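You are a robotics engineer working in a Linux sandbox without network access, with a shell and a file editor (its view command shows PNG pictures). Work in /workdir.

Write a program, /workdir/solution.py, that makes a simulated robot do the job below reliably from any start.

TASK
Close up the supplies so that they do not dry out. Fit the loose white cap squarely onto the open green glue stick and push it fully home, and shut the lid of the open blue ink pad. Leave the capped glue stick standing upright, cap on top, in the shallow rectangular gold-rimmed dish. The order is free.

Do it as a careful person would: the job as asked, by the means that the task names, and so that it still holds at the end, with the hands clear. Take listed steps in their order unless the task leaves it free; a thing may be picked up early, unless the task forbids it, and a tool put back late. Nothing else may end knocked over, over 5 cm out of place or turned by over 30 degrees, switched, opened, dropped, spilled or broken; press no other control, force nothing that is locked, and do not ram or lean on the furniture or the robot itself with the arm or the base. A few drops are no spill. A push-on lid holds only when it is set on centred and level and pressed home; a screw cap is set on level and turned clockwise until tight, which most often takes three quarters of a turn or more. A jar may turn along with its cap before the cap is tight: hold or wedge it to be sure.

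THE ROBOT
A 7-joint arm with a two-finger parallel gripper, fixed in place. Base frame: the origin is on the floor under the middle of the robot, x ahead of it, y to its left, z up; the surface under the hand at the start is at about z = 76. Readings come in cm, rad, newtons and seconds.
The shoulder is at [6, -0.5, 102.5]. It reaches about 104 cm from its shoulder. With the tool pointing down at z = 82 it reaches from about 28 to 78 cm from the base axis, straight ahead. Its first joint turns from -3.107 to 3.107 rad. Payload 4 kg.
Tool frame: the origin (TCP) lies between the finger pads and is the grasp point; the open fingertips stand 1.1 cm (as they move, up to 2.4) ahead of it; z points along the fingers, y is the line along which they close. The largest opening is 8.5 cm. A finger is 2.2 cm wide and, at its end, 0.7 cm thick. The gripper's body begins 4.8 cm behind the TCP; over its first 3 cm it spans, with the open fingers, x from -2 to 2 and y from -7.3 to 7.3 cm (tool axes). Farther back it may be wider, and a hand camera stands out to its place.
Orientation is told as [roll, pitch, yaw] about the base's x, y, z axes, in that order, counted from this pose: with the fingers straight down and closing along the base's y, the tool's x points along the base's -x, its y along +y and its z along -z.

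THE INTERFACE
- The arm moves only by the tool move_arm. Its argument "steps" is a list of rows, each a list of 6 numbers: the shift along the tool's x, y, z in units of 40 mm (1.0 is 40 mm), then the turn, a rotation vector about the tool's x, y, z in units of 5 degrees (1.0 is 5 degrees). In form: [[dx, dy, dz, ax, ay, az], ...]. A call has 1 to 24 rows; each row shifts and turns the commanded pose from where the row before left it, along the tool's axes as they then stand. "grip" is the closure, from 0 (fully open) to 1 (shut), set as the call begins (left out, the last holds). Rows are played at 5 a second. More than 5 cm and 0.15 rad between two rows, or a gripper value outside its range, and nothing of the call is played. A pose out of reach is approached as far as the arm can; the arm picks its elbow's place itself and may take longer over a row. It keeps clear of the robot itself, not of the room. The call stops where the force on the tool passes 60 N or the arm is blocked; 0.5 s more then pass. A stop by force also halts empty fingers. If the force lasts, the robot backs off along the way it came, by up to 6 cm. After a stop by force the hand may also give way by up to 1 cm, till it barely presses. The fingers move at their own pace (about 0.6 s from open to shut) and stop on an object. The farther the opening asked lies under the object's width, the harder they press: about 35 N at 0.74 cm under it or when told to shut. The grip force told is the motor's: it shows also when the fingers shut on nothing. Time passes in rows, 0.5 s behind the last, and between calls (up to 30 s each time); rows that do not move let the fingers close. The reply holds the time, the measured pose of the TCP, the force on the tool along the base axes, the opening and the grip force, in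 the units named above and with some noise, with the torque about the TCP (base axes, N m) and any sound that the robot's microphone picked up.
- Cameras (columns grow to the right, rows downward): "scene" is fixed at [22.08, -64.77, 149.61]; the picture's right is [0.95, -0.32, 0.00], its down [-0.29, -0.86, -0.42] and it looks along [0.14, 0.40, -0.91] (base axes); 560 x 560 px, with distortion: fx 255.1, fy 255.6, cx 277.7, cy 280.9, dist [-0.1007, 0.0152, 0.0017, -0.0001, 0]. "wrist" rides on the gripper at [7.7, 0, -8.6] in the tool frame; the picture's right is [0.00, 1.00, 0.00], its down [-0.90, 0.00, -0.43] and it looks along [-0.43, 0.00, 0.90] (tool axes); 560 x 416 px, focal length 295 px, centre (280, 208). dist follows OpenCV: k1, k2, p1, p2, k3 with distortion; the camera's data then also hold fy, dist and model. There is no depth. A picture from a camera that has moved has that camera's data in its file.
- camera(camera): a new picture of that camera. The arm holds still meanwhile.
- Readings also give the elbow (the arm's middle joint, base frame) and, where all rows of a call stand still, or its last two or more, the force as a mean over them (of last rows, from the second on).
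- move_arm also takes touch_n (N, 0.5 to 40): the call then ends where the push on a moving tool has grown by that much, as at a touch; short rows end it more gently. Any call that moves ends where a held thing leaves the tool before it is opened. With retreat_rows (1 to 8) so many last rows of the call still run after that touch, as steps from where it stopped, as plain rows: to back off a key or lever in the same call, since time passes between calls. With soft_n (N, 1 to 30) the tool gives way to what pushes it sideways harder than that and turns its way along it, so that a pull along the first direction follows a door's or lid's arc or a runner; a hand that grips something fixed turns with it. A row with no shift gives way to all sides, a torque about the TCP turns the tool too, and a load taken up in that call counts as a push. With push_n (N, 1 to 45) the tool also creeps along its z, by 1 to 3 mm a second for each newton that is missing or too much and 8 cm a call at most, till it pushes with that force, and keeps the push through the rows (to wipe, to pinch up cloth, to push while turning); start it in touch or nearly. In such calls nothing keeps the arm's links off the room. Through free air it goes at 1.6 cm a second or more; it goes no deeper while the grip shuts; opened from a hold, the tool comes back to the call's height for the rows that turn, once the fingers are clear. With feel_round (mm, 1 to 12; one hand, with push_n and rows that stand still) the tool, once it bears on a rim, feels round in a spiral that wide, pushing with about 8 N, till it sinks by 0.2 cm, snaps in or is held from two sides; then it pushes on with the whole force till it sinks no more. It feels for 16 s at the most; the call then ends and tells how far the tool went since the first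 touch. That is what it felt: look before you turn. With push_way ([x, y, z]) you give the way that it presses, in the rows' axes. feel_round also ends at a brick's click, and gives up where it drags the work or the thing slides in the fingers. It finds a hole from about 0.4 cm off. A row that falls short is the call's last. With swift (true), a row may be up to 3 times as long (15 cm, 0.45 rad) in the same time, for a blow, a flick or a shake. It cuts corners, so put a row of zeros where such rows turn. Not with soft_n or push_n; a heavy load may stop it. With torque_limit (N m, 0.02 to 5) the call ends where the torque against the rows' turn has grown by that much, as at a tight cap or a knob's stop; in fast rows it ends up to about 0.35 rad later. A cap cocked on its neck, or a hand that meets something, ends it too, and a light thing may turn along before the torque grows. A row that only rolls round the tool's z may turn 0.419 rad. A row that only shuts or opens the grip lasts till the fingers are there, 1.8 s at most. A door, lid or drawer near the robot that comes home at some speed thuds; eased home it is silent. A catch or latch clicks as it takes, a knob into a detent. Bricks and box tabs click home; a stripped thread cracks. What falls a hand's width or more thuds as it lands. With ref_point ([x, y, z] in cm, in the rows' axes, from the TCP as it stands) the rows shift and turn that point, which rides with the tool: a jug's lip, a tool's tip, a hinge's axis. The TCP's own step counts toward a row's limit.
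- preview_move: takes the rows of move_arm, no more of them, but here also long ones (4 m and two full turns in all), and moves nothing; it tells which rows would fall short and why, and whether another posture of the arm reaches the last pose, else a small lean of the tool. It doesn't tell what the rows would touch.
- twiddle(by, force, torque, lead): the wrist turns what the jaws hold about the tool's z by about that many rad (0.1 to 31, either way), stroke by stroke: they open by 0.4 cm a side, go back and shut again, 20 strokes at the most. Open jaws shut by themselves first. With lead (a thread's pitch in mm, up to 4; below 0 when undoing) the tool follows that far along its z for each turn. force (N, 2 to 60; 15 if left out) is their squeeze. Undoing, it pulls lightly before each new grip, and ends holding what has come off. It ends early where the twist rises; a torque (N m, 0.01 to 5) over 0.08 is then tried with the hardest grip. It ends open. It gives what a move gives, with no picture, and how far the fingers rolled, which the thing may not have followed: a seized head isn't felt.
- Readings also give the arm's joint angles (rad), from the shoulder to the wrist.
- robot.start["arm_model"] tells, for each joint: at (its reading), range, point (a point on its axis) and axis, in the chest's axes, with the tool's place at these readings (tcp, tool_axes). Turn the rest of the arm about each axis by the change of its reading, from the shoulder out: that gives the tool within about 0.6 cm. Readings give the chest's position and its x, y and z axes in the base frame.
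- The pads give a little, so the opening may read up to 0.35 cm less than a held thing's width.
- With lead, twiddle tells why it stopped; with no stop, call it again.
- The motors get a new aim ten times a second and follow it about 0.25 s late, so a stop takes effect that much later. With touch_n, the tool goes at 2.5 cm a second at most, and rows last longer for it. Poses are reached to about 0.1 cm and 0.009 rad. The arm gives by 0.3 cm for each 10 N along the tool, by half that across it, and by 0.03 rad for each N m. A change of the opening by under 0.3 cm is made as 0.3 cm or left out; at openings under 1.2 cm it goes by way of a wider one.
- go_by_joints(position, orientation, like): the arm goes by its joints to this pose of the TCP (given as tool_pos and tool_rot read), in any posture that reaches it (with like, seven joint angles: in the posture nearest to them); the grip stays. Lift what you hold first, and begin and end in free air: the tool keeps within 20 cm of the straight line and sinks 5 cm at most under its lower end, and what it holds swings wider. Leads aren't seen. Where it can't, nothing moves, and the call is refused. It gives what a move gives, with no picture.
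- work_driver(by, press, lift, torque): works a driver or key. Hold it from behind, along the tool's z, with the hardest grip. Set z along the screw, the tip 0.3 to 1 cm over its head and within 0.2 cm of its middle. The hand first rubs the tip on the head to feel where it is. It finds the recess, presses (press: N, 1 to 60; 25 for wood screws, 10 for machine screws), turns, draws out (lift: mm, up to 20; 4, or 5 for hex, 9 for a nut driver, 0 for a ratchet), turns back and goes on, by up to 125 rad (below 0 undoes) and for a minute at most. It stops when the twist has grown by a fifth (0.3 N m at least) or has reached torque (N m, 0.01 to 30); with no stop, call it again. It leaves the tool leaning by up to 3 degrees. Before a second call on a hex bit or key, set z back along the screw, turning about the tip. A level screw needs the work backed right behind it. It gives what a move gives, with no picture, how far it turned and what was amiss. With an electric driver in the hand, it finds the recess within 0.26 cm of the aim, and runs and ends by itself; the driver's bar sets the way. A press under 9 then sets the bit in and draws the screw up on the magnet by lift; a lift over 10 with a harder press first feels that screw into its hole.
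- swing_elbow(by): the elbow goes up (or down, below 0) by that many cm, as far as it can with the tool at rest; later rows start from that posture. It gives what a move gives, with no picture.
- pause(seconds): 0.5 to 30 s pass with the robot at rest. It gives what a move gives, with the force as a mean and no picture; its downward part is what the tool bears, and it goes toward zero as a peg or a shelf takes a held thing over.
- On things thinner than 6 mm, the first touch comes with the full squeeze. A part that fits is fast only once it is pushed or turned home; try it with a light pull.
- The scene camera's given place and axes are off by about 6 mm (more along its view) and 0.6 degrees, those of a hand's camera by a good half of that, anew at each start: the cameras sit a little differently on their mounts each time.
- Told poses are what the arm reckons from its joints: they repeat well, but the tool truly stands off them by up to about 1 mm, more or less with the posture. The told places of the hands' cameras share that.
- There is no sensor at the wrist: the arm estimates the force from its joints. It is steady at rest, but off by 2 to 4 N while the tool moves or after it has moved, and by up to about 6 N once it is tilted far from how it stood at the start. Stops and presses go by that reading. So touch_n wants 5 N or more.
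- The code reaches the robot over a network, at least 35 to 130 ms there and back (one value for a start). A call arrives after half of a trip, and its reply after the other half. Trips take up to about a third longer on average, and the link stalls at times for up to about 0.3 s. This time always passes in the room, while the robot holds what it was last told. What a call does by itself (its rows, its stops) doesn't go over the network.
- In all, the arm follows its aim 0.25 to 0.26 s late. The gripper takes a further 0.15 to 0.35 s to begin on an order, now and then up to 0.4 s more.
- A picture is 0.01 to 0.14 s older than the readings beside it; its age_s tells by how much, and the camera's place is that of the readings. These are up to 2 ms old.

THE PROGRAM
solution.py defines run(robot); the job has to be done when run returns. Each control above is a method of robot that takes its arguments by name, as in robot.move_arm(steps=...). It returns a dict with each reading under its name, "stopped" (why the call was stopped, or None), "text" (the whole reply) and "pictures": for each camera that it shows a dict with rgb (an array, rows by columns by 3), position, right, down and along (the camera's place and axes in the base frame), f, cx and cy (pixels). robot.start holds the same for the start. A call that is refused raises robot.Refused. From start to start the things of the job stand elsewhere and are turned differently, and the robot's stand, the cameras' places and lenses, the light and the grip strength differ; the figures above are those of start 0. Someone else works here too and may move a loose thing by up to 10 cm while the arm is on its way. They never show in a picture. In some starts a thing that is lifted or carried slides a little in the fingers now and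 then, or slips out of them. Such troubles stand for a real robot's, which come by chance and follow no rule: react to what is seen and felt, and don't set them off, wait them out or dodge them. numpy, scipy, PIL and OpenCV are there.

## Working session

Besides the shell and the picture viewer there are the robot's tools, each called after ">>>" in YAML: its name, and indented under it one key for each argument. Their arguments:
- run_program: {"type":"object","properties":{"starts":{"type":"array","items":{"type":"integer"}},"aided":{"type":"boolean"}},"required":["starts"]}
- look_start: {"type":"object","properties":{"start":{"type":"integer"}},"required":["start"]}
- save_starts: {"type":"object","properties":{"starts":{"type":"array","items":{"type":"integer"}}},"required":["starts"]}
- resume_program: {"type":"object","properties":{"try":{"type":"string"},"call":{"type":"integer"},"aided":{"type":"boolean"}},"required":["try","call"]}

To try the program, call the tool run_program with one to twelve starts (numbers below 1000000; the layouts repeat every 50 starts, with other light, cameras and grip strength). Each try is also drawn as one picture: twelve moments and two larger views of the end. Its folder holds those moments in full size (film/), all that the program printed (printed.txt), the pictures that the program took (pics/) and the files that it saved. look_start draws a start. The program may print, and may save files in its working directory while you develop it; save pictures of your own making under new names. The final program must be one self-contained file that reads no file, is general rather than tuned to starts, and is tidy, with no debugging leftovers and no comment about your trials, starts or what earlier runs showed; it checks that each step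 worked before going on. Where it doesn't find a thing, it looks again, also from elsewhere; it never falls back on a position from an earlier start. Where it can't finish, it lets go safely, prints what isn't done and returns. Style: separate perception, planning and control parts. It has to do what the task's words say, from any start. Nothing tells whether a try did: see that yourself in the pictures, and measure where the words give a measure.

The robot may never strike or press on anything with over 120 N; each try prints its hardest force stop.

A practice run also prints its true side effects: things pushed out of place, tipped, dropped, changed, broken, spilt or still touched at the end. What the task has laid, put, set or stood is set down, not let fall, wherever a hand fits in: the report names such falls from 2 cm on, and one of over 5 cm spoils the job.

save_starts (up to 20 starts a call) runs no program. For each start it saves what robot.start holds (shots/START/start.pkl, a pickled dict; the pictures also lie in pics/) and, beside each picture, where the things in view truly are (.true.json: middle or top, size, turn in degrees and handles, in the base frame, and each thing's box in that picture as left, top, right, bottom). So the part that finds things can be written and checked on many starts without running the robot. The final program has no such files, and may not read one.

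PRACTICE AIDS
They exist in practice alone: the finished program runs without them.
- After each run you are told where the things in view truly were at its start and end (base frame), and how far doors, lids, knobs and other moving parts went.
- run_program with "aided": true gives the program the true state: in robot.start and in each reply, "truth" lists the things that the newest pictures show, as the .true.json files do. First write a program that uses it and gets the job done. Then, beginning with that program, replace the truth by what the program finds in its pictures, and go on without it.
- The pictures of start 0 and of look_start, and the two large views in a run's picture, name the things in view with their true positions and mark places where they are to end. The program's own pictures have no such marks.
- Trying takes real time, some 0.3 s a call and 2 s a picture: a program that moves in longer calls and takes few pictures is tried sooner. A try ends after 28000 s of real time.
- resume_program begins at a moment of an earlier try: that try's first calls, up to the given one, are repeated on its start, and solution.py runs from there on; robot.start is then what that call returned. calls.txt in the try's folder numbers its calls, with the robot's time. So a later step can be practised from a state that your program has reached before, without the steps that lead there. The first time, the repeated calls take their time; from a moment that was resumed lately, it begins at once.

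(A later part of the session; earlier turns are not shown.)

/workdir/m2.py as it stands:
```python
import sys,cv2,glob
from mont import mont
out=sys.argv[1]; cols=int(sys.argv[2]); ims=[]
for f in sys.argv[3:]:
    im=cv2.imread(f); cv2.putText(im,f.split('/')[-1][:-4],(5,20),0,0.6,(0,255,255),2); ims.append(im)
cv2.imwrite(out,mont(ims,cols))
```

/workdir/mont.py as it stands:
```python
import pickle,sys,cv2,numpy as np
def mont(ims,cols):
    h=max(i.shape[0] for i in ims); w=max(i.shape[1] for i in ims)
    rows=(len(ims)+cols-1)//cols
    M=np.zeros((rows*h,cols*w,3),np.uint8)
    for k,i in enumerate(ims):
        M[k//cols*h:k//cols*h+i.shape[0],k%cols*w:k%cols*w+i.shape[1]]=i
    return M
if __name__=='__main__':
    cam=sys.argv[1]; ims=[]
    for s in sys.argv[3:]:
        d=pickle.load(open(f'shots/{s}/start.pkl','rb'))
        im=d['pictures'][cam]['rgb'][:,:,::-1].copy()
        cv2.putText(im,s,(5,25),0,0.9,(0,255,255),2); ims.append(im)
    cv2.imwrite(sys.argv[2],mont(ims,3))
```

>>> resume_program:
  try: "runs/006_start0"
  call: 50
  aided: true

```text
start 0: the program ran to its end; ended at 57 s after 24 calls; force stops 0; side effects: glue stick/cap is still touched; picture: runs/007_start0/film.png
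truly, at the start (base frame, cm): glue stick middle [65.4, -24.7, 80.1], turned -111.0 degrees; blue ink pad lid middle [64.6, -41.5, 80.5], turned to 110.1 degrees (shut 0.0, open 150.0); gold-rimmed dish middle [35.2, -85.9, 77.1], turned 135.0 degrees; glue stick cap middle [55.9, -30.4, 77.3], turned 135.0 degrees; white chipboard tag middle [26.9, -35.4, 76.1], turned 126.0 degrees; red marker middle [48.8, -44.4, 76.8], turned 121.0 degrees
truly, at the end (base frame, cm): glue stick middle [65.1, -24.5, 80.5], turned -114.0 degrees; blue ink pad lid middle [64.6, -41.5, 80.5], turned to 110.1 degrees (shut 0.0, open 150.0); gold-rimmed dish middle [35.2, -85.9, 77.1], turned 135.0 degrees; glue stick cap middle [65.3, -24.6, 84.3], turned 129.0 degrees; blue ink pad middle [68.6, -37.5, 76.7], turned 135.0 degrees; red marker middle [48.8, -44.4, 76.8], turned 121.0 degrees; red marker cap middle [44.2, -47.0, 76.8], turned 121.0 degrees; gold button middle [52.7, -57.7, 77.4], turned -38.0 degrees; brown chipboard tag middle [33.9, -42.4, 76.1], turned 142.0 degrees; clear charm box middle [50.0, -59.1, 77.6], turned 123.0 degrees; gold button middle [50.0, -59.4, 76.8], turned -123.0 degrees; gold button middle [51.1, -59.9, 77.1], turned -55.0 degrees; gold button middle [46.8, -59.0, 76.8], turned -106.0 degrees; gold button middle [51.1, -61.1, 76.8], turned -140.0 degrees; white chipboard tag middle [26.9, -35.4, 76.1], turned 126.0 degrees; trimmer rail middle [54.1, -67.2, 77.8], turned to -0.0 degrees (shut 0.0, open 100.0)
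truly, parts that move: blue ink pad lid turns from 0 (shut) to 150 (open) degrees: 110.1 at the start, 110.1 to 110.1 on the way, 110.1 at the end; trimmer rail turns from 0 (shut) to 100 (open) degrees: -0 at the start, -0 to -0 on the way, -0 at the end
ot_top_z': [82.6, 85.3]} {'centre': [65.5, -24.7, 80.1], 'tilt': 0, 'foot_top_z': [76.0, 84.3]}
[0, 0, 0.04, 0, 0, 0] 4 {} {'stopped': None, 'tool_pos': [65.54, -24.79, 85.57], 'wrist_force': [-1.6, 1.2, 15.2], 'mean force': [-1.71, 1.22, 15.51], 'moment': [-0.09, 0.07, 0.07], 'width': 2.64, 'finger_force': 33.4}
    {'centre': [65.6, -24.8, 84.0], 'tilt': 0, 'foot_top_z': [82.6, 85.3]} {'centre': [65.5, -24.7, 80.1], 'tilt': 0, 'foot_top_z': [76.0, 84.3]}
[0, 0, 0.04, 0, 0, 0] 4 {} {'stopped': None, 'tool_pos': [65.6, -24.75, 85.58], 'wrist_force': [-2.0, 0.6, 16.7], 'mean force': [-2.02, 0.61, 16.66], 'moment': [-0.11, 0.06, 0.06], 'width': 2.64, 'finger_force': 34.3}
    {'centre': [65.6, -24.7, 84.0], 'tilt': 0, 'foot_top_z': [82.6, 85.3]} {'centre': [65.6, -24.7, 80.1], 'tilt': 0, 'foot_top_z': [76.0, 84.3]}
[0, 0, -0.1, 0, 0, 0] 6 {} {'stopped': None, 'tool_pos': [65.39, -24.7, 86.67], 'wrist_force': [-1.0, -0.9, -1.0], 'moment': [0.03, -0.22, -0.03], 'width': 2.64, 'finger_force': 34.4}
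    {'centre': [65.4, -24.7, 85.0], 'tilt': 1, 'foot_top_z': [83.7, 86.4]} {'centre': [65.3, -24.6, 81.2], 'tilt': 1, 'foot_top_z': [77.0, 85.4]}
[0, 0, 0.1, 0, 0, 0] 8 {'touch_n': 8} {'stopped': "stopped in row 6: the force on the tool changed by as much as was asked; the commanded pose now lies on the row's line, as far along as the tool got", 'tool_pos': [65.42, -24.71, 85.61], 'wrist_force': [-1.1, -1.2, 0.0], 'moment': [0.09, -0.12, 0.05], 'width': 2.64, 'finger_force': 33.8, 'stopped in row 6': "the force on the tool changed by as much as was asked; the commanded pose now lies on the row's line, as far along as the tool got"}
    {'centre': [65.4, -24.7, 84.0], 'tilt': 1, 'foot_top_z': [82.6, 85.4]} {'centre': [65.4, -24.6, 80.2], 'tilt': 1, 'foot_top_z': [76.0, 84.3]}
[0, 0, 0, 0, 0, 0] 5 {'push_n': 30} {'stopped': None, 'tool_pos': [65.88, -24.83, 85.28], 'wrist_force': [-2.4, 0.0, 24.3], 'mean force': [-2.87, -0.02, 16.94], 'moment': [0.24, -0.05, -0.13], 'width': 2.6, 'finger_force': 33.1}
    {'centre': [65.9, -24.8, 84.0], 'tilt': 4, 'foot_top_z': [82.5, 85.5]} {'centre': [65.6, -24.7, 80.2], 'tilt': 4, 'foot_top_z': [76.0, 84.4]}
[0, 0, -0.1, 0, 0, 0] 6 {} {'stopped': None, 'tool_pos': [65.35, -24.59, 85.57], 'wrist_force': [-0.2, -1.4, -1.6], 'moment': [0.09, -0.06, -0.07], 'width': 2.6, 'finger_force': 32.3}
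    {'centre': [65.3, -24.6, 84.3], 'tilt': 3, 'foot_top_z': [82.9, 85.8]} {'centre': [65.1, -24.5, 80.5], 'tilt': 3, 'foot_top_z': [76.3, 84.7]}
```

```bash
cd /workdir; R=$(ls -d runs/* | tail -1); cat $R/printed.txt | cut -c1-500
```

```text
[0, 0, 0, 0, 0, 0] 1 {} {'stopped': None, 'tool_pos': [65.45, -24.75, 85.66], 'wrist_force': [-0.8, 0.0, 9.4], 'mean force': [-0.8, 0.03, 9.33], 'moment': [0.03, 0.12, 0.0], 'width': 2.64, 'finger_force': 34.2}
    {'centre': [65.5, -24.7, 84.1], 'tilt': 1, 'foot_top_z': [82.7, 85.4]} {'centre': [65.4, -24.7, 80.1], 'tilt': 0, 'foot_top_z': [76.0, 84.3]}
[0, 0, -0.1, 0, 0, 0] 3 {} {'stopped': None, 'tool_pos': [65.31, -24.68, 86.25], 'wrist_force': [-0.5, -1.3, -0.6], 'moment': [0.15, -0.01, -0.03], 'width': 2.64, 'finger_force': 34.3}
    {'centre': [65.3, -24.6, 84.6], 'tilt': 1, 'foot_top_z': [83.3, 86.0]} {'centre': [65.4, -24.7, 80.2], 'tilt': 0, 'foot_top_z': [76.0, 84.3]}
[0, 0, 0.1, 0, 0, 0] 3 {} {'stopped': None, 'tool_pos': [65.46, -24.71, 85.66], 'wrist_force': [-1.2, -0.6, 8.7], 'moment': [0.08, -0.03, 0.0], 'width': 2.64, 'finger_force': 33.5}
    {'centre': [65.4, -24.7, 84.1], 'tilt': 1, 'foot_top_z': [82.7, 85.4]} {'centre': [65.4, -24.7, 80.1], 'tilt': 0, 'foot_top_z': [76.0, 84.3]}
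[0, 0, 0.04, 0, 0, 0] 4 {} {'stopped': None, 'tool_pos': [65.45, -24.73, 85.59], 'wrist_force': [-1.4, 0.2, 9.5], 'mean force': [-1.49, 0.2, 9.39], 'moment': [-0.01, 0.05, 0.01], 'width': 2.64, 'finger_force': 33.5, 'heard': 'snap'}
    {'centre': [65.4, -24.7, 84.0], 'tilt': 1, 'foot_top_z': [82.6, 85.3]} {'centre': [65.5, -24.7, 80.1], 'tilt': 0, 'foot_top_z': [76.0, 84.3]}
[0, 0, 0.04, 0, 0, 0] 4 {} {'stopped': None, 'tool_pos': [65.5, -24.71, 85.58], 'wrist_force': [-1.9, -0.2, 11.7], 'mean force': [-1.96, -0.2, 11.71], 'moment': [-0.05, 0.07, 0.01], 'width': 2.64, 'finger_force': 34.1}
    {'centre': [65.5, -24.7, 84.0], 'tilt': 0, 'foot_top_z': [82.6, 85.3]} {'centre': [65.5, -24.7, 80.1], 'tilt': 0, 'foot_top_z': [76.0, 84.3]}
[0, 0, 0.04, 0, 0, 0] 4 {} {'stopped': None, 'tool_pos': [65.53, -24.78, 85.57], 'wrist_force': [-1.8, 1.1, 13.2], 'mean force': [-1.89, 1.08, 13.25], 'moment': [-0.08, 0.07, 0.06], 'width': 2.64, 'finger_force': 34.1}
    {'centre': [65.5, -24.7, 84.0], 'tilt': 0, 'foot_top_z': [82.6, 85.3]} {'centre': [65.5, -24.7, 80.1], 'tilt': 0, 'foot_top_z': [76.0, 84.3]}
[0, 0, 0.04, 0, 0, 0] 4 {} {'stopped': None, 'tool_pos': [65.54, -24.79, 85.57], 'wrist_force': [-1.6, 1.2, 15.2], 'mean force': [-1.71, 1.22, 15.51], 'moment': [-0.09, 0.07, 0.07], 'width': 2.64, 'finger_force': 33.4}
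    {'centre': [65.6, -24.8, 84.0], 'tilt': 0, 'foot_top_z': [82.6, 85.3]} {'centre': [65.5, -24.7, 80.1], 'tilt': 0, 'foot_top_z': [76.0, 84.3]}
[0, 0, 0.04, 0, 0, 0] 4 {} {'stopped': None, 'tool_pos': [65.6, -24.75, 85.58], 'wrist_force': [-2.0, 0.6, 16.7], 'mean force': [-2.02, 0.61, 16.66], 'moment': [-0.11, 0.06, 0.06], 'width': 2.64, 'finger_force': 34.3}
    {'centre': [65.6, -24.7, 84.0], 'tilt': 0, 'foot_top_z': [82.6, 85.3]} {'centre': [65.6, -24.7, 80.1], 'tilt': 0, 'foot_top_z': [76.0, 84.3]}
[0, 0, -0.1, 0, 0, 0] 6 {} {'stopped': None, 'tool_pos': [65.39, -24.7, 86.67], 'wrist_force': [-1.0, -0.9, -1.0], 'moment': [0.03, -0.22, -0.03], 'width': 2.64, 'finger_force': 34.4}
    {'centre': [65.4, -24.7, 85.0], 'tilt': 1, 'foot_top_z': [83.7, 86.4]} {'centre': [65.3, -24.6, 81.2], 'tilt': 1, 'foot_top_z': [77.0, 85.4]}
[0, 0, 0.1, 0, 0, 0] 8 {'touch_n': 8} {'stopped': "stopped in row 6: the force on the tool changed by as much as was asked; the commanded pose now lies on the row's line, as far along as the tool got", 'tool_pos': [65.42, -24.71, 85.61], 'wrist_force': [-1.1, -1.2, 0.0], 'moment': [0.09, -0.12, 0.05], 'width': 2.64, 'finger_force': 33.8, 'stopped in row 6': "the force on the tool changed by as much as was asked; the commanded pose now lies on the row's line, as far along as the tool got"}
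    {'centre': [65.4, -24.7, 84.0], 'tilt': 1, 'foot_top_z': [82.6, 85.4]} {'centre': [65.4, -24.6, 80.2], 'tilt': 1, 'foot_top_z': [76.0, 84.3]}
[0, 0, 0, 0, 0, 0] 5 {'push_n': 30} {'stopped': None, 'tool_pos': [65.88, -24.83, 85.28], 'wrist_force': [-2.4, 0.0, 24.3], 'mean force': [-2.87, -0.02, 16.94], 'moment': [0.24, -0.05, -0.13], 'width': 2.6, 'finger_force': 33.1}
    {'centre': [65.9, -24.8, 84.0], 'tilt': 4, 'foot_top_z': [82.5, 85.5]} {'centre': [65.6, -24.7, 80.2], 'tilt': 4, 'foot_top_z': [76.0, 84.4]}
[0, 0, -0.1, 0, 0, 0] 6 {} {'stopped': None, 'tool_pos': [65.35, -24.59, 85.57], 'wrist_force': [-0.2, -1.4, -1.6], 'moment': [0.09, -0.06, -0.07], 'width': 2.6, 'finger_force': 32.3}
    {'centre': [65.3, -24.6, 84.3], 'tilt': 3, 'foot_top_z': [82.9, 85.8]} {'centre': [65.1, -24.5, 80.5], 'tilt': 3, 'foot_top_z': [76.3, 84.7]}
```

```bash
cd /workdir; cat > lib1.py <<'E'
import numpy as np, cv2, time, pickle
from scipy.spatial.transform import Rotation as Rot
R0=np.diag([-1.,1.,-1.]); UP=np.array([0,0,1.])
def rot_of(rpy): return Rot.from_euler('xyz',rpy).as_matrix()@R0
def hand(az,tilt=0.):
    u=np.array([np.cos(az),np.sin(az),0])
    z=np.sin(tilt)*u-np.cos(tilt)*UP; x=np.cos(tilt)*u+np.sin(tilt)*UP
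    return np.column_stack([x,np.cross(z,x),z])
rad=np.radians
class Arm:
    def __init__(s,robot):
        s.r=robot; s.truth={}; s.heard=[]; s.upd(robot.start)
        if 'tool_pos' not in robot.start: s.upd(robot.move_arm(steps=[[0]*6]))
        s.cp,s.cR=s.p,s.R
    def upd(s,d):
        if 'tool_pos' in d: s.last=d
        if d.get('heard'): s.heard.append(d['heard']); print('HEARD',d['heard'])
        for t in d.get('truth',[]) or []: s.truth[t['name']]=t
        return d
    @property
    def p(s): return np.array(s.last['tool_pos'],float)
    @property
    def R(s): return rot_of(s.last['tool_rot'])
    def rows(s,p0,Ra,p1,Rb,step=3.5,ang=0.13):
        rv=Rot.from_matrix(Ra.T@Rb).as_rotvec()
        n=max(1,int(np.ceil(max(np.linalg.norm(p1-p0)/step,np.linalg.norm(rv)/ang))))
        out=[];R=Ra
        for i in range(n):
            out.append(list(R.T@(p1-p0)/n/4)+list(np.degrees(rv/n)/5))
            R=R@Rot.from_rotvec(rv/n).as_matrix()
        return [[float(v) for v in r] for r in out]
    def path(s,poses,step=3.5,ang=0.13,hold=0,**kw):
        rows=[]
        for p,R in poses:
            p=np.array(p,float); R=s.cR if R is None else R
            rows+=s.rows(s.cp,s.cR,p,R,step,ang); s.cp,s.cR=p,R
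        rows+=[[0]*6]*hold
        for i in range(0,len(rows),24):
            d=s.upd(s.r.move_arm(steps=rows[i:i+24],**kw))
            if d['stopped']: break
        print('go',np.round(s.cp,2),'err',np.round(s.p-s.cp,2),np.round(np.degrees(Rot.from_matrix(s.R@s.cR.T).as_rotvec()),2),'F',d['wrist_force'],'w',d['width'],d['finger_force'],'t',d['time_s'],d['stopped'] or '')
        if d['stopped']: s.cp,s.cR=s.p,s.R
        return d
    def go(s,p,R=None,**kw): return s.path([(p,R)],**kw)
    def grip(s,g):
        d=s.upd(s.r.move_arm(steps=[[0]*6],grip=g)); print('grip',g,d['width'],d['finger_force'],s.p,d['wrist_force'],d['stopped'] or ''); return d
    def pic(s,c='wrist'): return s.upd(s.r.camera(camera=c))['pictures'][c]
def T(a,n): 
    t=a.truth.get(n,{}); return {k:t[k] for k in t if k in('centre','tilt','foot_top_z','now','pivot','axis')}
E
cat > e1.py <<'E'
def run(robot):
    a=Arm(robot)
    for az in (260,340): a.go(a.cp,hand(rad(az)))
    H=hand(rad(-20))
    P=np.array([58,-22,92.])
    a.go(P,H); a.go(P,H); a.go(P,H,hold=5)
    for dx in (0.005,0.01,0.02,0.04,0.08,0.16,0.08,0.04,0): a.go(P+[dx,0,0])
    for dz in (1,2,1,0,1,0): a.go(P+[0,0,dz])
    L=a.truth['blue ink pad lid']; piv=np.array(L['pivot']); ax=np.array(L['axis']); ax/=np.linalg.norm(ax)
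    fw=np.cross(UP,ax); print(fw)
    H=hand(np.arctan2(fw[1],fw[0])-rad(45),rad(35))
    corners=np.array([[x,y,2.4] for x in(-1.1,1.1) for y in (-.7,.7)])@H.T
    def pose(phi,rho=6.0,off=0.):
        e=np.cos(phi)*fw+np.sin(phi)*UP; n=-np.sin(phi)*fw+np.cos(phi)*UP
        c=corners[np.argmin(corners@n)]
        return piv+rho*e+(1.2+off)*n-c
    a.go(pose(rad(110),off=2)+[0,0,10],H,grip=1.0); a.pic()
    a.go(pose(rad(110),off=2)); a.pic(); print(T(a,'blue ink pad lid'))
    for ph in (110,100,90,75,60,45,30,15,8,4):
        a.go(pose(rad(ph)),step=1); a.pic(); a.pic('scene'); print(ph,T(a,'blue ink pad lid'))
    for off in (0.2,0,-0.15,-0.3,-0.45,-0.6,-0.8):
        a.go(pose(0,off=off),hold=3); a.pic(); print(off,T(a,'blue ink pad lid'))
    a.go(a.cp+[0,0,8]); a.pic(); print(T(a,'blue ink pad lid'))
    a.go(a.cp+[-8,4,0],hand(rad(-35),rad(50)),grip=0); a.pic(); print(T(a,'blue ink pad lid'))
E
cat lib1.py e1.py > solution.py
```

```text
(no output)
```

>>> run_program:
  starts: [0]
  aided: true

```text
start 0: the program ran to its end; ended at 56 s after 72 calls; force stops 0; side effects: none; picture: runs/008_start0/film.png
truly, at the start (base frame, cm): glue stick middle [65.4, -24.7, 80.1], turned -111.0 degrees; blue ink pad lid middle [64.6, -41.5, 80.5], turned to 110.1 degrees (shut 0.0, open 150.0); gold-rimmed dish middle [35.2, -85.9, 77.1], turned 135.0 degrees; glue stick cap middle [55.9, -30.4, 77.3], turned 135.0 degrees; white chipboard tag middle [26.9, -35.4, 76.1], turned 126.0 degrees; red marker middle [48.8, -44.4, 76.8], turned 121.0 degrees
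truly, at the end (base frame, cm): glue stick middle [65.4, -24.7, 80.1], turned -111.0 degrees; blue ink pad lid middle [68.7, -37.4, 77.6], turned to -0.0 degrees (shut 0.0, open 150.0); gold-rimmed dish middle [35.2, -85.9, 77.1], turned 135.0 degrees; glue stick cap middle [55.9, -30.4, 77.3], turned 135.0 degrees; blue ink pad middle [68.6, -37.4, 76.7], turned 135.0 degrees; red marker middle [48.8, -44.4, 76.8], turned 121.0 degrees; red marker cap middle [44.2, -47.0, 76.8], turned 121.0 degrees; gold button middle [52.7, -57.7, 77.4], turned -38.0 degrees; clear charm box middle [50.0, -59.1, 77.6], turned 123.0 degrees; gold button middle [51.1, -59.9, 77.1], turned -55.0 degrees; gold button middle [50.0, -59.4, 76.8], turned -123.0 degrees; brown chipboard tag middle [33.9, -42.4, 76.1], turned 142.0 degrees; gold button middle [46.8, -59.0, 76.8], turned -106.0 degrees; gold button middle [51.1, -61.1, 76.8], turned -140.0 degrees; white chipboard tag middle [26.9, -35.4, 76.1], turned 126.0 degrees; trimmer rail middle [54.1, -67.2, 77.8], turned to -0.0 degrees (shut 0.0, open 100.0)
truly, parts that move: blue ink pad lid turns from 0 (shut) to 150 (open) degrees: 110.1 at the start, -0 to 110.1 on the way, -0 at the end; trimmer rail turns from 0 (shut) to 100 (open) degrees: -0 at the start, -0 to -0 on the way, -0 at the end
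-2.0, -2.5, 1.0] w 0.0 26.1 t 39.1 
15 {'centre': [68.4, -37.7, 78.9], 'axis': [0.71, -0.71, 0.0], 'pivot': [65.9, -40.2, 77.0], 'now': 19.3}
go [ 69.51 -36.82  81.62] err [-0.04 -0.04 -0.05] [0.19 0.11 0.04] F [-2.1, -2.5, 1.0] w 0.0 25.8 t 40.2 
8 {'centre': [68.5, -37.5, 78.4], 'axis': [0.71, -0.71, 0.0], 'pivot': [65.9, -40.2, 77.0], 'now': 11.8}
go [ 69.6  -36.73  81.21] err [-0.08 -0.   -0.04] [0.19 0.11 0.04] F [-3.2, -2.5, 0.2] w 0.0 26.0 t 41.3 
4 {'centre': [68.6, -37.5, 78.1], 'axis': [0.71, -0.71, 0.0], 'pivot': [65.9, -40.2, 77.0], 'now': 7.2}
go [ 69.67 -36.66  81.  ] err [-0.02 -0.03  0.01] [0.19 0.11 0.04] F [-1.4, -1.4, 0.9] w 0.0 26.0 t 42.9 
0.2 {'centre': [68.6, -37.4, 78.0], 'axis': [0.71, -0.71, 0.0], 'pivot': [65.9, -40.2, 77.0], 'now': 5.6}
go [ 69.67 -36.66  80.8 ] err [ 0.   -0.05 -0.02] [0.19 0.11 0.04] F [-1.9, -1.7, 0.7] w 0.0 25.7 t 44.5 
0 {'centre': [68.7, -37.4, 77.9], 'axis': [0.71, -0.71, 0.0], 'pivot': [65.9, -40.2, 77.0], 'now': 3.7}
go [ 69.67 -36.66  80.65] err [-0.01 -0.06  0.05] [0.19 0.11 0.04] F [-2.9, -1.2, 0.9] w 0.0 25.6 t 46.1 
-0.15 {'centre': [68.7, -37.4, 77.8], 'axis': [0.71, -0.71, 0.0], 'pivot': [65.9, -40.2, 77.0], 'now': 3.0}
go [ 69.67 -36.66  80.5 ] err [ 0.02 -0.11 -0.03] [0.19 0.11 0.04] F [-2.5, -1.4, 1.1] w 0.0 25.4 t 47.6 
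-0.3 {'centre': [68.7, -37.4, 77.7], 'axis': [0.71, -0.71, 0.0], 'pivot': [65.9, -40.2, 77.0], 'now': 0.7}
HEARD thud
go [ 69.67 -36.66  80.35] err [-0.03 -0.12  0.04] [ 0.09 -0.01 -0.03] F [-1.9, -2.3, 1.1] w 0.0 25.4 t 49.1 
-0.45 {'centre': [68.7, -37.4, 77.6], 'axis': [0.71, -0.71, 0.0], 'pivot': [65.9, -40.2, 77.0], 'now': -0.0}
go [ 69.67 -36.66  80.2 ] err [-0.01 -0.1   0.18] [-0.   -0.01 -0.09] F [-2.9, -2.6, 2.8] w 0.0 24.9 t 50.7 
-0.6 {'centre': [68.7, -37.4, 77.6], 'axis': [0.71, -0.71, 0.0], 'pivot': [65.9, -40.1, 77.0], 'now': -0.0}
go [ 69.67 -36.66  80.  ] err [ 0.02 -0.09  0.37] [ 0.05 -0.12  0.06] F [-3.7, -1.5, 5.0] w 0.0 24.8 t 52.2 
-0.8 {'centre': [68.8, -37.4, 77.6], 'axis': [0.71, -0.71, 0.0], 'pivot': [66.0, -40.2, 77.0], 'now': -0.0}
go [ 69.67 -36.66  88.  ] err [-0.08  0.06  0.06] [ 0.09  0.11 -0.03] F [-3.4, -1.1, -0.7] w 0.0 25.9 t 53.6 
{'centre': [68.7, -37.4, 77.6], 'axis': [0.71, -0.71, 0.0], 'pivot': [65.9, -40.1, 77.0], 'now': -0.0}
go [ 61.67 -32.66  88.  ] err [-0.06 -0.03  0.03] [ 0.05 -0.06 -0.13] F [-2.3, -3.6, 0.1] w 8.52 0.1 t 55.5 
{'centre': [68.7, -37.4, 77.6], 'axis': [0.71, -0.71, 0.0], 'pivot': [65.9, -40.1, 77.0], 'now': -0.0}
```

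```bash
cd /workdir; R=$(ls -d runs/* | tail -1); cat $R/printed.txt | cut -c1-200; ls $R/pics/*wrist.png | xargs -n1 basename | tr '\n' ' '
```

```text
go [ 44.6  -11.14 106.98] err [-0.07 -0.01 -0.03] [ 0.11 -0.02 -0.02] F [0.1, -1.2, 0.1] w 8.52 0.0 t 2.8 
go [ 44.6  -11.14 106.98] err [-0.02 -0.05 -0.01] [-0.21  0.26 -0.03] F [0.5, -0.7, -1.2] w 8.52 0.1 t 5.7 
go [ 58. -22.  92.] err [0.04 0.09 0.1 ] [-0.21  0.26 -0.09] F [0.7, -1.9, -1.4] w 8.52 0.0 t 8.4 
go [ 58. -22.  92.] err [-0.02 -0.04 -0.02] [-0.21  0.26 -0.09] F [0.5, 0.0, -0.9] w 8.52 0.1 t 10.0 
go [ 58. -22.  92.] err [-0.01 -0.03 -0.01] [-0.21  0.26 -0.09] F [0.3, 0.0, -1.0] w 8.52 0.1 t 11.8 
go [ 58. -22.  92.] err [-0.02 -0.03 -0.01] [-0.21  0.26 -0.09] F [0.4, 0.0, -1.0] w 8.52 0.1 t 12.6 
go [ 58.01 -22.    92.  ] err [-0.02 -0.03 -0.01] [-0.21  0.26 -0.09] F [0.4, 0.0, -0.9] w 8.52 0.0 t 13.4 
go [ 58.02 -22.    92.  ] err [-0.03 -0.03 -0.01] [-0.21  0.26 -0.09] F [0.4, 0.0, -0.9] w 8.52 0.1 t 14.2 
go [ 58.04 -22.    92.  ] err [-0.05 -0.03 -0.01] [-0.21  0.26 -0.09] F [0.4, 0.1, -1.0] w 8.52 0.0 t 15.1 
go [ 58.08 -22.    92.  ] err [-0.01 -0.01 -0.04] [-0.21  0.26 -0.09] F [-1.0, -1.4, -0.2] w 8.52 0.1 t 15.9 
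go [ 58.16 -22.    92.  ] err [0.02 0.03 0.01] [-0.21  0.26 -0.09] F [-0.3, -1.3, 0.5] w 8.52 0.1 t 16.7 
go [ 58.08 -22.    92.  ] err [-0.03 -0.03 -0.02] [-0.21  0.26 -0.09] F [-1.4, -2.1, 0.0] w 8.52 0.1 t 17.5 
go [ 58.04 -22.    92.  ] err [ 0.02 -0.02 -0.01] [-0.21  0.26 -0.09] F [-1.4, -2.0, -0.1] w 8.52 0.2 t 18.3 
go [ 58. -22.  92.] err [ 0.06 -0.02 -0.02] [-0.21  0.26 -0.09] F [-1.4, -2.0, 0.0] w 8.52 0.1 t 19.1 
go [ 58. -22.  93.] err [ 0.01 -0.01  0.04] [-0.21  0.26 -0.09] F [0.2, -1.7, -0.6] w 8.52 0.1 t 19.9 
go [ 58. -22.  94.] err [-0.06  0.    0.02] [-0.25  0.15 -0.09] F [0.3, -1.6, -1.8] w 8.52 0.1 t 20.8 
go [ 58. -22.  93.] err [0.   0.   0.01] [-0.21  0.26 -0.09] F [-0.2, -1.5, 0.7] w 8.52 0.1 t 21.6 
go [ 58. -22.  92.] err [ 0.   -0.03  0.02] [-0.21  0.26 -0.09] F [-0.1, -1.2, -0.5] w 8.52 0.1 t 22.4 
go [ 58. -22.  93.] err [-0.01 -0.03  0.04] [-0.25  0.15 -0.09] F [-0.5, -0.7, 0.4] w 8.52 0.0 t 23.2 
go [ 58. -22.  92.] err [-0.09 -0.01 -0.03] [-0.21  0.26 -0.09] F [0.5, -1.4, 1.1] w 8.52 0.1 t 24.0 
[ 0.70710678  0.70710678 -0.        ]
go [ 60.04 -44.48  92.88] err [ 0.04  0.13 -0.01] [0.19 0.11 0.04] F [-1.1, -3.1, -0.5] w 0.0 25.7 t 26.8 
go [ 60.04 -44.48  82.88] err [-0.   -0.01 -0.01] [0.19 0.11 0.04] F [-1.8, -1.3, 0.2] w 0.0 25.7 t 28.9 
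{'centre': [64.6, -41.5, 80.5], 'axis': [0.71, -0.71, 0.0], 'pivot': [65.9, -40.2, 77.0], 'now': 110.1}
go [ 61.37 -43.15  83.56] err [-0.   -0.   -0.04] [ 0.09  0.11 -0.03] F [-3.3, -2.8, -1.5] w 0.0 26.0 t 30.0 
110 {'centre': [64.6, -41.5, 80.5], 'axis': [0.71, -0.71, 0.0], 'pivot': [65.9, -40.2, 77.0], 'now': 110.1}
go [ 62.05 -42.47  84.04] err [0.03 0.06 0.02] [0.19 0.11 0.04] F [-2.9, -3.1, -0.6] w 0.0 25.8 t 31.3 
100 {'centre': [64.8, -41.2, 80.7], 'axis': [0.71, -0.71, 0.0], 'pivot': [65.9, -40.2, 77.0], 'now': 104.2}
go [ 62.77 -41.75  84.34] err [ 0.04 -0.05  0.06] [ 0.09  0.11 -0.03] F [-2.0, -2.4, -1.0] w 0.0 25.8 t 32.5 
90 {'centre': [65.3, -40.8, 80.9], 'axis': [0.71, -0.71, 0.0], 'pivot': [65.9, -40.2, 77.0], 'now': 94.7}
go [ 63.9  -40.62  84.44] err [-0.01 -0.01  0.04] [0.09 0.11 0.09] F [-2.7, -1.5, 0.2] w 0.0 26.4 t 33.8 
75 {'centre': [66.0, -40.1, 81.0], 'axis': [0.71, -0.71, 0.0], 'pivot': [65.9, -40.2, 77.0], 'now': 79.8}
go [ 65.01 -39.51  84.13] err [ 0.06  0.02 -0.04] [0.19 0.11 0.04] F [-2.1, -2.2, -0.1] w 0.0 25.6 t 35.1 
60 {'centre': [66.7, -39.3, 80.8], 'axis': [0.71, -0.71, 0.0], 'pivot': [65.9, -40.2, 77.0], 'now': 64.5}
go [ 66.02 -38.5   83.43] err [-0.03  0.01 -0.05] [0.19 0.11 0.04] F [-2.4, -3.2, 0.1] w 0.0 25.5 t 36.4 
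45 {'centre': [67.4, -38.7, 80.4], 'axis': [0.71, -0.71, 0.0], 'pivot': [65.9, -40.2, 77.0], 'now': 49.8}
go [ 68.67 -37.65  83.64] err [-0.02  0.01 -0.03] [ 0.09  0.11 -0.03] F [-2.0, -1.6, 1.1] w 0.0 26.0 t 37.8 
30 {'centre': [68.0, -38.1, 79.7], 'axis': [0.71, -0.71, 0.0], 'pivot': [65.9, -40.2, 77.0], 'now': 34.5}
go [ 69.3  -37.02  82.31] err [-0.05 -0.07  0.06] [ 0.09  0.11 -0.03] F [-2.0, -2.5, 1.0] w 0.0 26.1 t 39.1 
15 {'centre': [68.4, -37.7, 78.9], 'axis': [0.71, -0.71, 0.0], 'pivot': [65.9, -40.2, 77.0], 'now': 19.3}
go [ 69.51 -36.82  81.62] err [-0.04 -0.04 -0.05] [0.19 0.11 0.04] F [-2.1, -2.5, 1.0] w 0.0 25.8 t 40.2 
8 {'centre': [68.5, -37.5, 78.4], 'axis': [0.71, -0.71, 0.0], 'pivot': [65.9, -40.2, 77.0], 'now': 11.8}
go [ 69.6  -36.73  81.21] err [-0.08 -0.   -0.04] [0.19 0.11 0.04] F [-3.2, -2.5, 0.2] w 0.0 26.0 t 41.3 
4 {'centre': [68.6, -37.5, 78.1], 'axis': [0.71, -0.71, 0.0], 'pivot': [65.9, -40.2, 77.0], 'now': 7.2}
go [ 69.67 -36.66  81.  ] err [-0.02 -0.03  0.01] [0.19 0.11 0.04] F [-1.4, -1.4, 0.9] w 0.0 26.0 t 42.9 
0.2 {'centre': [68.6, -37.4, 78.0], 'axis': [0.71, -0.71, 0.0], 'pivot': [65.9, -40.2, 77.0], 'now': 5.6}
go [ 69.67 -36.66  80.8 ] err [ 0.   -0.05 -0.02] [0.19 0.11 0.04] F [-1.9, -1.7, 0.7] w 0.0 25.7 t 44.5 
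0 {'centre': [68.7, -37.4, 77.9], 'axis': [0.71, -0.71, 0.0], 'pivot': [65.9, -40.2, 77.0], 'now': 3.7}
go [ 69.67 -36.66  80.65] err [-0.01 -0.06  0.05] [0.19 0.11 0.04] F [-2.9, -1.2, 0.9] w 0.0 25.6 t 46.1 
-0.15 {'centre': [68.7, -37.4, 77.8], 'axis': [0.71, -0.71, 0.0], 'pivot': [65.9, -40.2, 77.0], 'now': 3.0}
go [ 69.67 -36.66  80.5 ] err [ 0.02 -0.11 -0.03] [0.19 0.11 0.04] F [-2.5, -1.4, 1.1] w 0.0 25.4 t 47.6 
-0.3 {'centre': [68.7, -37.4, 77.7], 'axis': [0.71, -0.71, 0.0], 'pivot': [65.9, -40.2, 77.0], 'now': 0.7}
HEARD thud
go [ 69.67 -36.66  80.35] err [-0.03 -0.12  0.04] [ 0.09 -0.01 -0.03] F [-1.9, -2.3, 1.1] w 0.0 25.4 t 49.1 
-0.45 {'centre': [68.7, -37.4, 77.6], 'axis': [0.71, -0.71, 0.0], 'pivot': [65.9, -40.2, 77.0], 'now': -0.0}
go [ 69.67 -36.66  80.2 ] err [-0.01 -0.1   0.18] [-0.   -0.01 -0.09] F [-2.9, -2.6, 2.8] w 0.0 24.9 t 50.7 
-0.6 {'centre': [68.7, -37.4, 77.6], 'axis': [0.71, -0.71, 0.0], 'pivot': [65.9, -40.1, 77.0], 'now': -0.0}
go [ 69.67 -36.66  80.  ] err [ 0.02 -0.09  0.37] [ 0.05 -0.12  0.06] F [-3.7, -1.5, 5.0] w 0.0 24.8 t 52.2 
-0.8 {'centre': [68.8, -37.4, 77.6], 'axis': [0.71, -0.71, 0.0], 'pivot': [66.0, -40.2, 77.0], 'now': -0.0}
go [ 69.67 -36.66  88.  ] err [-0.08  0.06  0.06] [ 0.09  0.11 -0.03] F [-3.4, -1.1, -0.7] w 0.0 25.9 t 53.6 
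{'centre': [68.7, -37.4, 77.6], 'axis': [0.71, -0.71, 0.0], 'pivot': [65.9, -40.1, 77.0], 'now': -0.0}
go [ 61.67 -32.66  88.  ] err [-0.06 -0.03  0.03] [ 0.05 -0.06 -0.13] F [-2.3, -3.6, 0.1] w 8.52 0.1 t 55.5 
{'centre': [68.7, -37.4, 77.6], 'axis': [0.71, -0.71, 0.0], 'pivot': [65.9, -40.1, 77.0], 'now': -0.0}
000_wrist.png 026_wrist.png 029_wrist.png 031_wrist.png 034_wrist.png 037_wrist.png 040_wrist.png 043_wrist.png 046_wrist.png 049_wrist.png 052_wrist.png 055_wrist.png 058_wrist.png 061_wrist.png 063_wrist.png 065_wrist.png 068_wrist.png 070_wrist.png 072_wrist.png 074_wrist.png 077_wrist.png 079_wrist.png 
```

```bash
cd /workdir; P=runs/008_start0/pics; python3 m2.py v/a.png 3 $P/{026,029,037,046,058,074,077,079}_wrist.png
```

```text
(no output)
```

View /workdir/v/a.png

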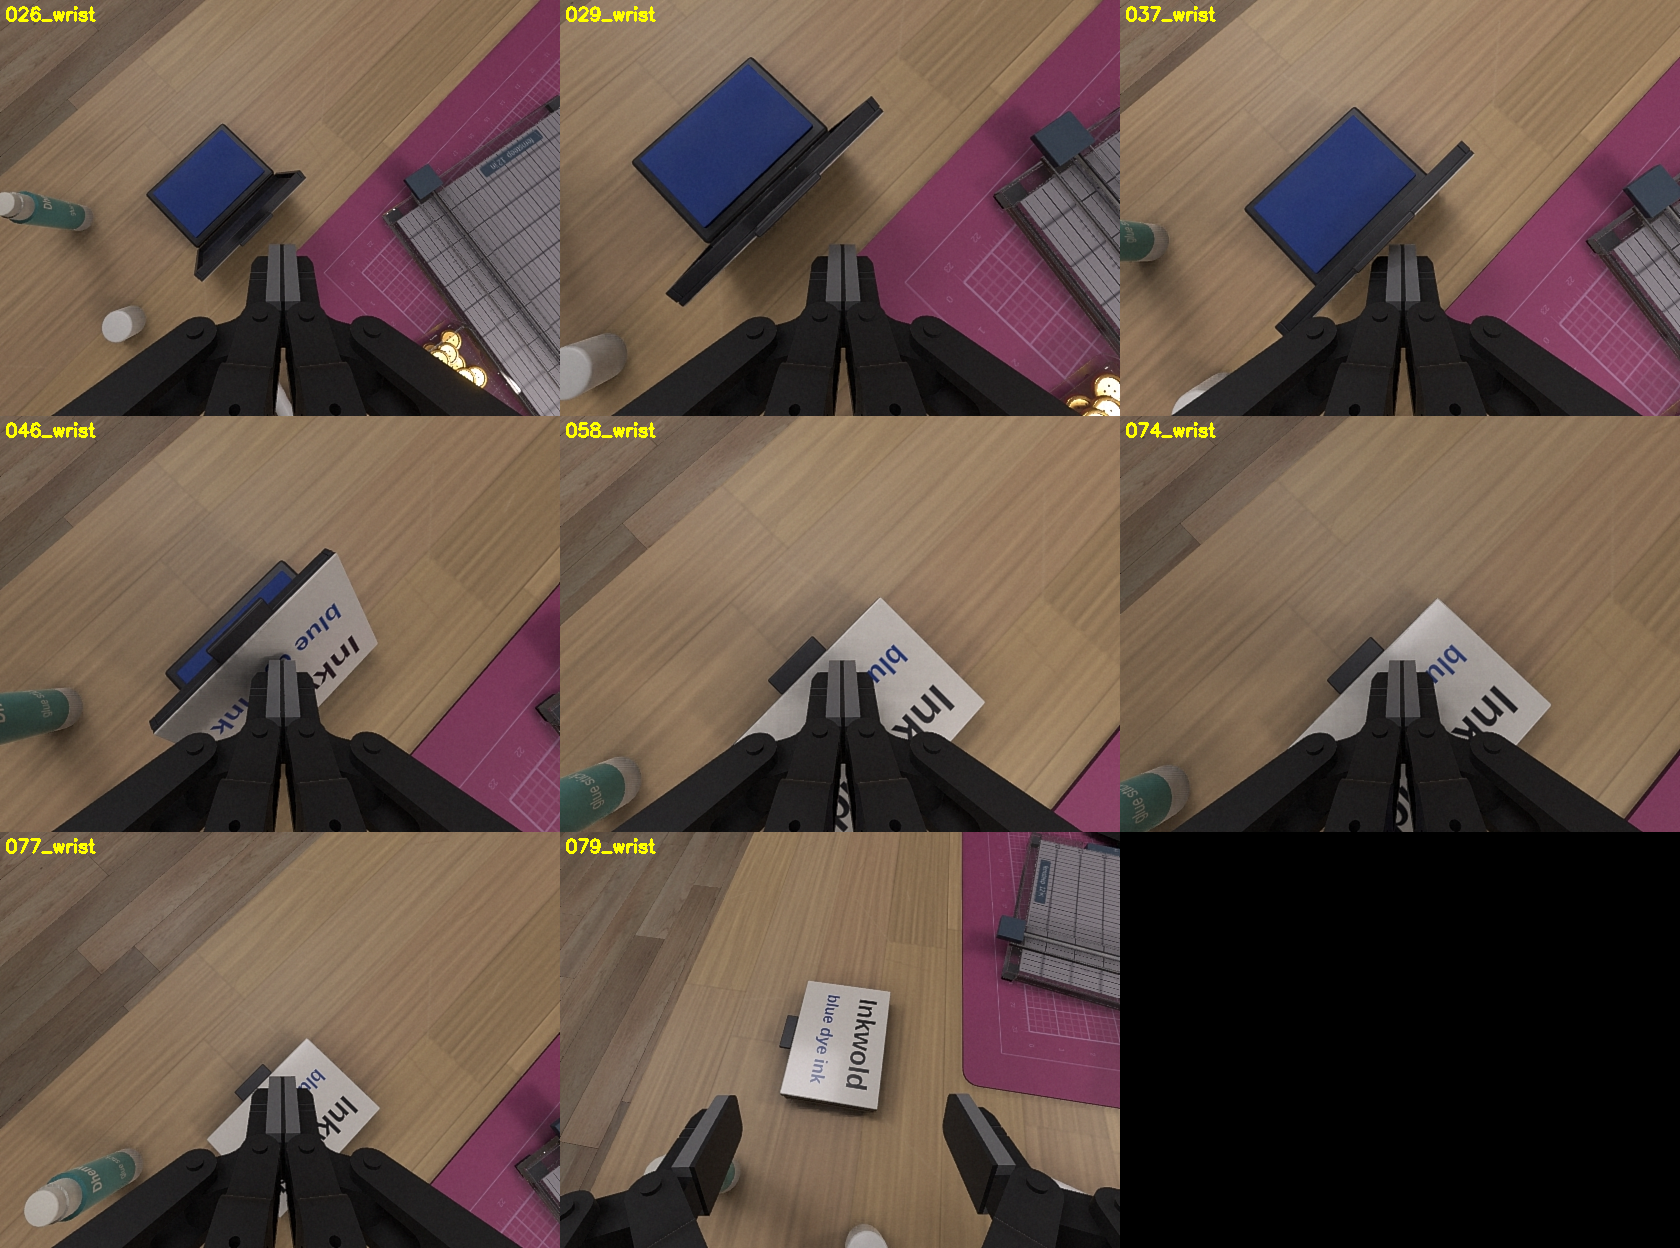

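```bash
cd /workdir; ls runs/008_start0/ runs/008_start0/pics | head -20; du -sh runs; df -h . | tail -1
cat > e1.py <<'E'
SH=np.array([6,0,102.5])
def azof(p): return np.arctan2(p[1]-SH[1],p[0]-SH[0])
def wrap(a): return (a+np.pi)%(2*np.pi)-np.pi
def run(robot):
    a=Arm(robot); a.seen={}; log=[]
    def look(tag):
        p=a.pic(); log.append((tag,{k:v for k,v in p.items()},dict(a.last,pictures=None),dict(a.truth)))
        for n in ('glue stick','glue stick cap','blue ink pad lid','gold-rimmed dish'):
            if n in a.truth:
                c=np.array(a.truth[n]['centre'])
                if n not in a.seen or np.linalg.norm(c-a.seen[n])>0.15: print('  SEE',tag,n,T(a,n))
                a.seen[n]=c
    def pos(n): return np.array(a.truth[n]['centre'])
    try: body(a,look,pos)
    finally: pickle.dump(log,open('log.pkl','wb'))
def body(a,look,pos):
    S,C='glue stick','glue stick cap'
    look('start')
    az0=azof(a.cp); tot=(az0-np.pi)%(2*np.pi)
    M=(pos(S)+np.array(a.truth['blue ink pad lid']['centre']))/2; az=azof(M)
    top=SH+42*np.array([np.cos(az),np.sin(az),0]); top[2]=106
    a.path([(a.cp+(top-a.cp)*k/3,hand(np.pi+(tot+wrap(az-az0))*k/3)) for k in (1,2,3)])
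    a.go(top,hand(az,rad(30))); look('survey')
    def cap_az():
        c=pos(C); g=pos(S); l=pos('blue ink pad lid'); best=None
        for d in range(-90,91,15):
            az=azof(c)+rad(d); y=np.array([-np.sin(az),np.cos(az),0]); x=np.array([np.cos(az),np.sin(az),0])
            cl=min(np.hypot(max(abs((o-c)@y)-6.5,0),max(abs((o-c)@x)-2,0))-r for o,r in((g,1.3),(l,4)))
            sc=min(cl,2.5)-abs(d)/100
            if best is None or sc>best[0]: best=(sc,az)
        return best[1]
    for i in range(4):
        c=pos(C); H=hand(cap_az()); a.go([c[0],c[1],94],H,grip=0.4); look('cap high')
        a.go([c[0],c[1],88],H); look('cap mid')
        if np.linalg.norm(pos(C)-c)>0.2: continue
        a.go([c[0],c[1],81.8],H); look('cap low')
        if np.linalg.norm(pos(C)-c)>0.2: a.go([c[0],c[1],92]); continue
        a.go([c[0],c[1],78.9],H); look('cap at')
        if np.linalg.norm(pos(C)-c)>0.2: a.go([c[0],c[1],92]); continue
        break
    a.grip(0.8); look('cap held')
    a.go([c[0],c[1],88.5]); look('cap up')
    for i in range(4):
        g=pos(S); H=hand(azof(g)); off=pos(C)-a.p
        a.go([g[0],g[1],88.5],H); look('over stick')
        if a.last['width']<2: print('LOST CAP'); a.pic('scene'); a.go(a.cp+[0,0,10],grip=0); look('lost'); return
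        if np.linalg.norm(pos(S)-g)<0.2: break
    off=pos(C)-a.p; print('off',off)
    z=84.0-off[2]; xy=g[:2]-off[:2]
    a.go([*xy,z+1.8],step=1); look('rim')
    a.go([*xy,z+0.1],step=0.5); look('on'); a.heard.clear()
    for k in range(10):
        a.go([*xy,z-0.4-0.2*k],hold=2)
        if 'snap' in str(a.heard): break
    look('snapped')
    a.go([*xy,z+1.5]); look('pull')
    if pos(S)[2]<81: print('NOT FAST'); return
    D=pos('gold-rimmed dish')
    r=np.linalg.norm((g-SH)[:2]); st=np.array([*xy,0])
    if r<48: st=SH+(g-SH)*50/r
    a.go([st[0],st[1],z+1.5],hand(azof(st))); look('staging')
    if a.last['width']<2: print('LOST STICK'); a.pic('scene'); a.go(a.cp+[0,0,10],grip=0); look('lost'); return
    a.go(a.cp-[0,0,a.truth[S]['foot_top_z'][0]-76],step=0.5); a.grip(0.3); a.go(a.cp+[0,0,6],grip=0); look('released')
    for i in range(4):
        g=pos(S); H=hand(azof(g),rad(55)); t=np.array([g[0],g[1],82.0])
        a.go(t-9*H[:,2]+[0,0,3],H); look('stick far')
        if np.linalg.norm(pos(S)-g)>0.2: continue
        a.go(t-5*H[:,2],H); look('stick near')
        if np.linalg.norm(pos(S)-g)>0.2: continue
        a.go(t,H); look('stick at'); break
    a.grip(0.8); look('stick held')
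    a.go(t+[0,0,10]); look('stick up')
    for k in (0.33,0.66,1):
        q=t+(D-t)*k; q[2]=92-3*k; a.go(q,hand(azof(q),rad(55))); look('carry')
        if a.last['width']<2: print('LOST STICK'); a.pic('scene'); a.go(a.cp+[0,0,10],grip=0); look('lost'); return
    for i in range(3):
        D=pos('gold-rimmed dish'); yaw=rad(a.truth['gold-rimmed dish']['yaw']); v=np.array([-np.sin(yaw),np.cos(yaw),0])
        ch=[np.array(t['centre']) for n,t in a.truth.items() if n in('gold diamond charm','gold aeroplane')]; print(D,ch)
        q=max((D+2*v,D-2*v),key=lambda q:min([np.linalg.norm(q-c) for c in ch]+[9]))
        off=pos(S)-a.p
        a.go([q[0]-off[0],q[1]-off[1],82.5-off[2]]); look('above dish')
        if np.linalg.norm(pos('gold-rimmed dish')-D)<0.3: break
    a.go(a.cp-[0,0,3],step=0.3,touch_n=6); look('touch')
    a.grip(0.3); look('let go'); a.go(a.cp-7*a.cR[:,2],grip=0); look('back'); a.go(a.cp+[0,0,6]); look('done')
    L=a.truth['blue ink pad lid']; piv=np.array(L['pivot']); az=azof(piv)
    a.go(piv+[-6*np.cos(az),-6*np.sin(az),17],hand(az,rad(40))); look('pad')
    L=a.truth['blue ink pad lid']; piv=np.array(L['pivot']); ax=np.array(L['axis']); ax/=np.linalg.norm(ax)
    fw=np.cross(UP,ax)
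    H=hand(np.arctan2(fw[1],fw[0])-rad(45),rad(35))
    corners=np.array([[x,y,2.4] for x in(-1.1,1.1) for y in (-.7,.7)])@H.T
    def pose(phi,rho=6.0,off=0.):
        e=np.cos(phi)*fw+np.sin(phi)*UP; n=-np.sin(phi)*fw+np.cos(phi)*UP
        c=corners[np.argmin(corners@n)]
        return piv+rho*e+(0.9+off)*n-c
    a.go(pose(rad(110),off=2)+[0,0,8],H,grip=1.0); look('pad above')
    a.go(pose(rad(110),off=2)); look('pad behind')
    a.path([(pose(rad(ph)),None) for ph in range(110,-1,-10)],step=1)
    a.go(a.cp-[0,0,1.5],step=0.3,touch_n=7); look('pad shut')
    a.go(a.cp+[0,0,8]); a.go(piv+[-6*np.cos(az),-6*np.sin(az),17],hand(az,rad(40)),grip=0); look('end')
E
cat lib1.py e1.py > solution.py
```

```text
runs/008_start0/:
calls.txt
film
film.png
pics
printed.txt
solution.py

runs/008_start0/pics:
000_scene.json
000_scene.png
000_wrist.json
000_wrist.png
026_wrist.json
026_wrist.png
029_wrist.json
029_wrist.png
031_wrist.json
031_wrist.png
032_scene.json
49M	runs
/dev/vda        252G  1.5G   80G   2% /
```

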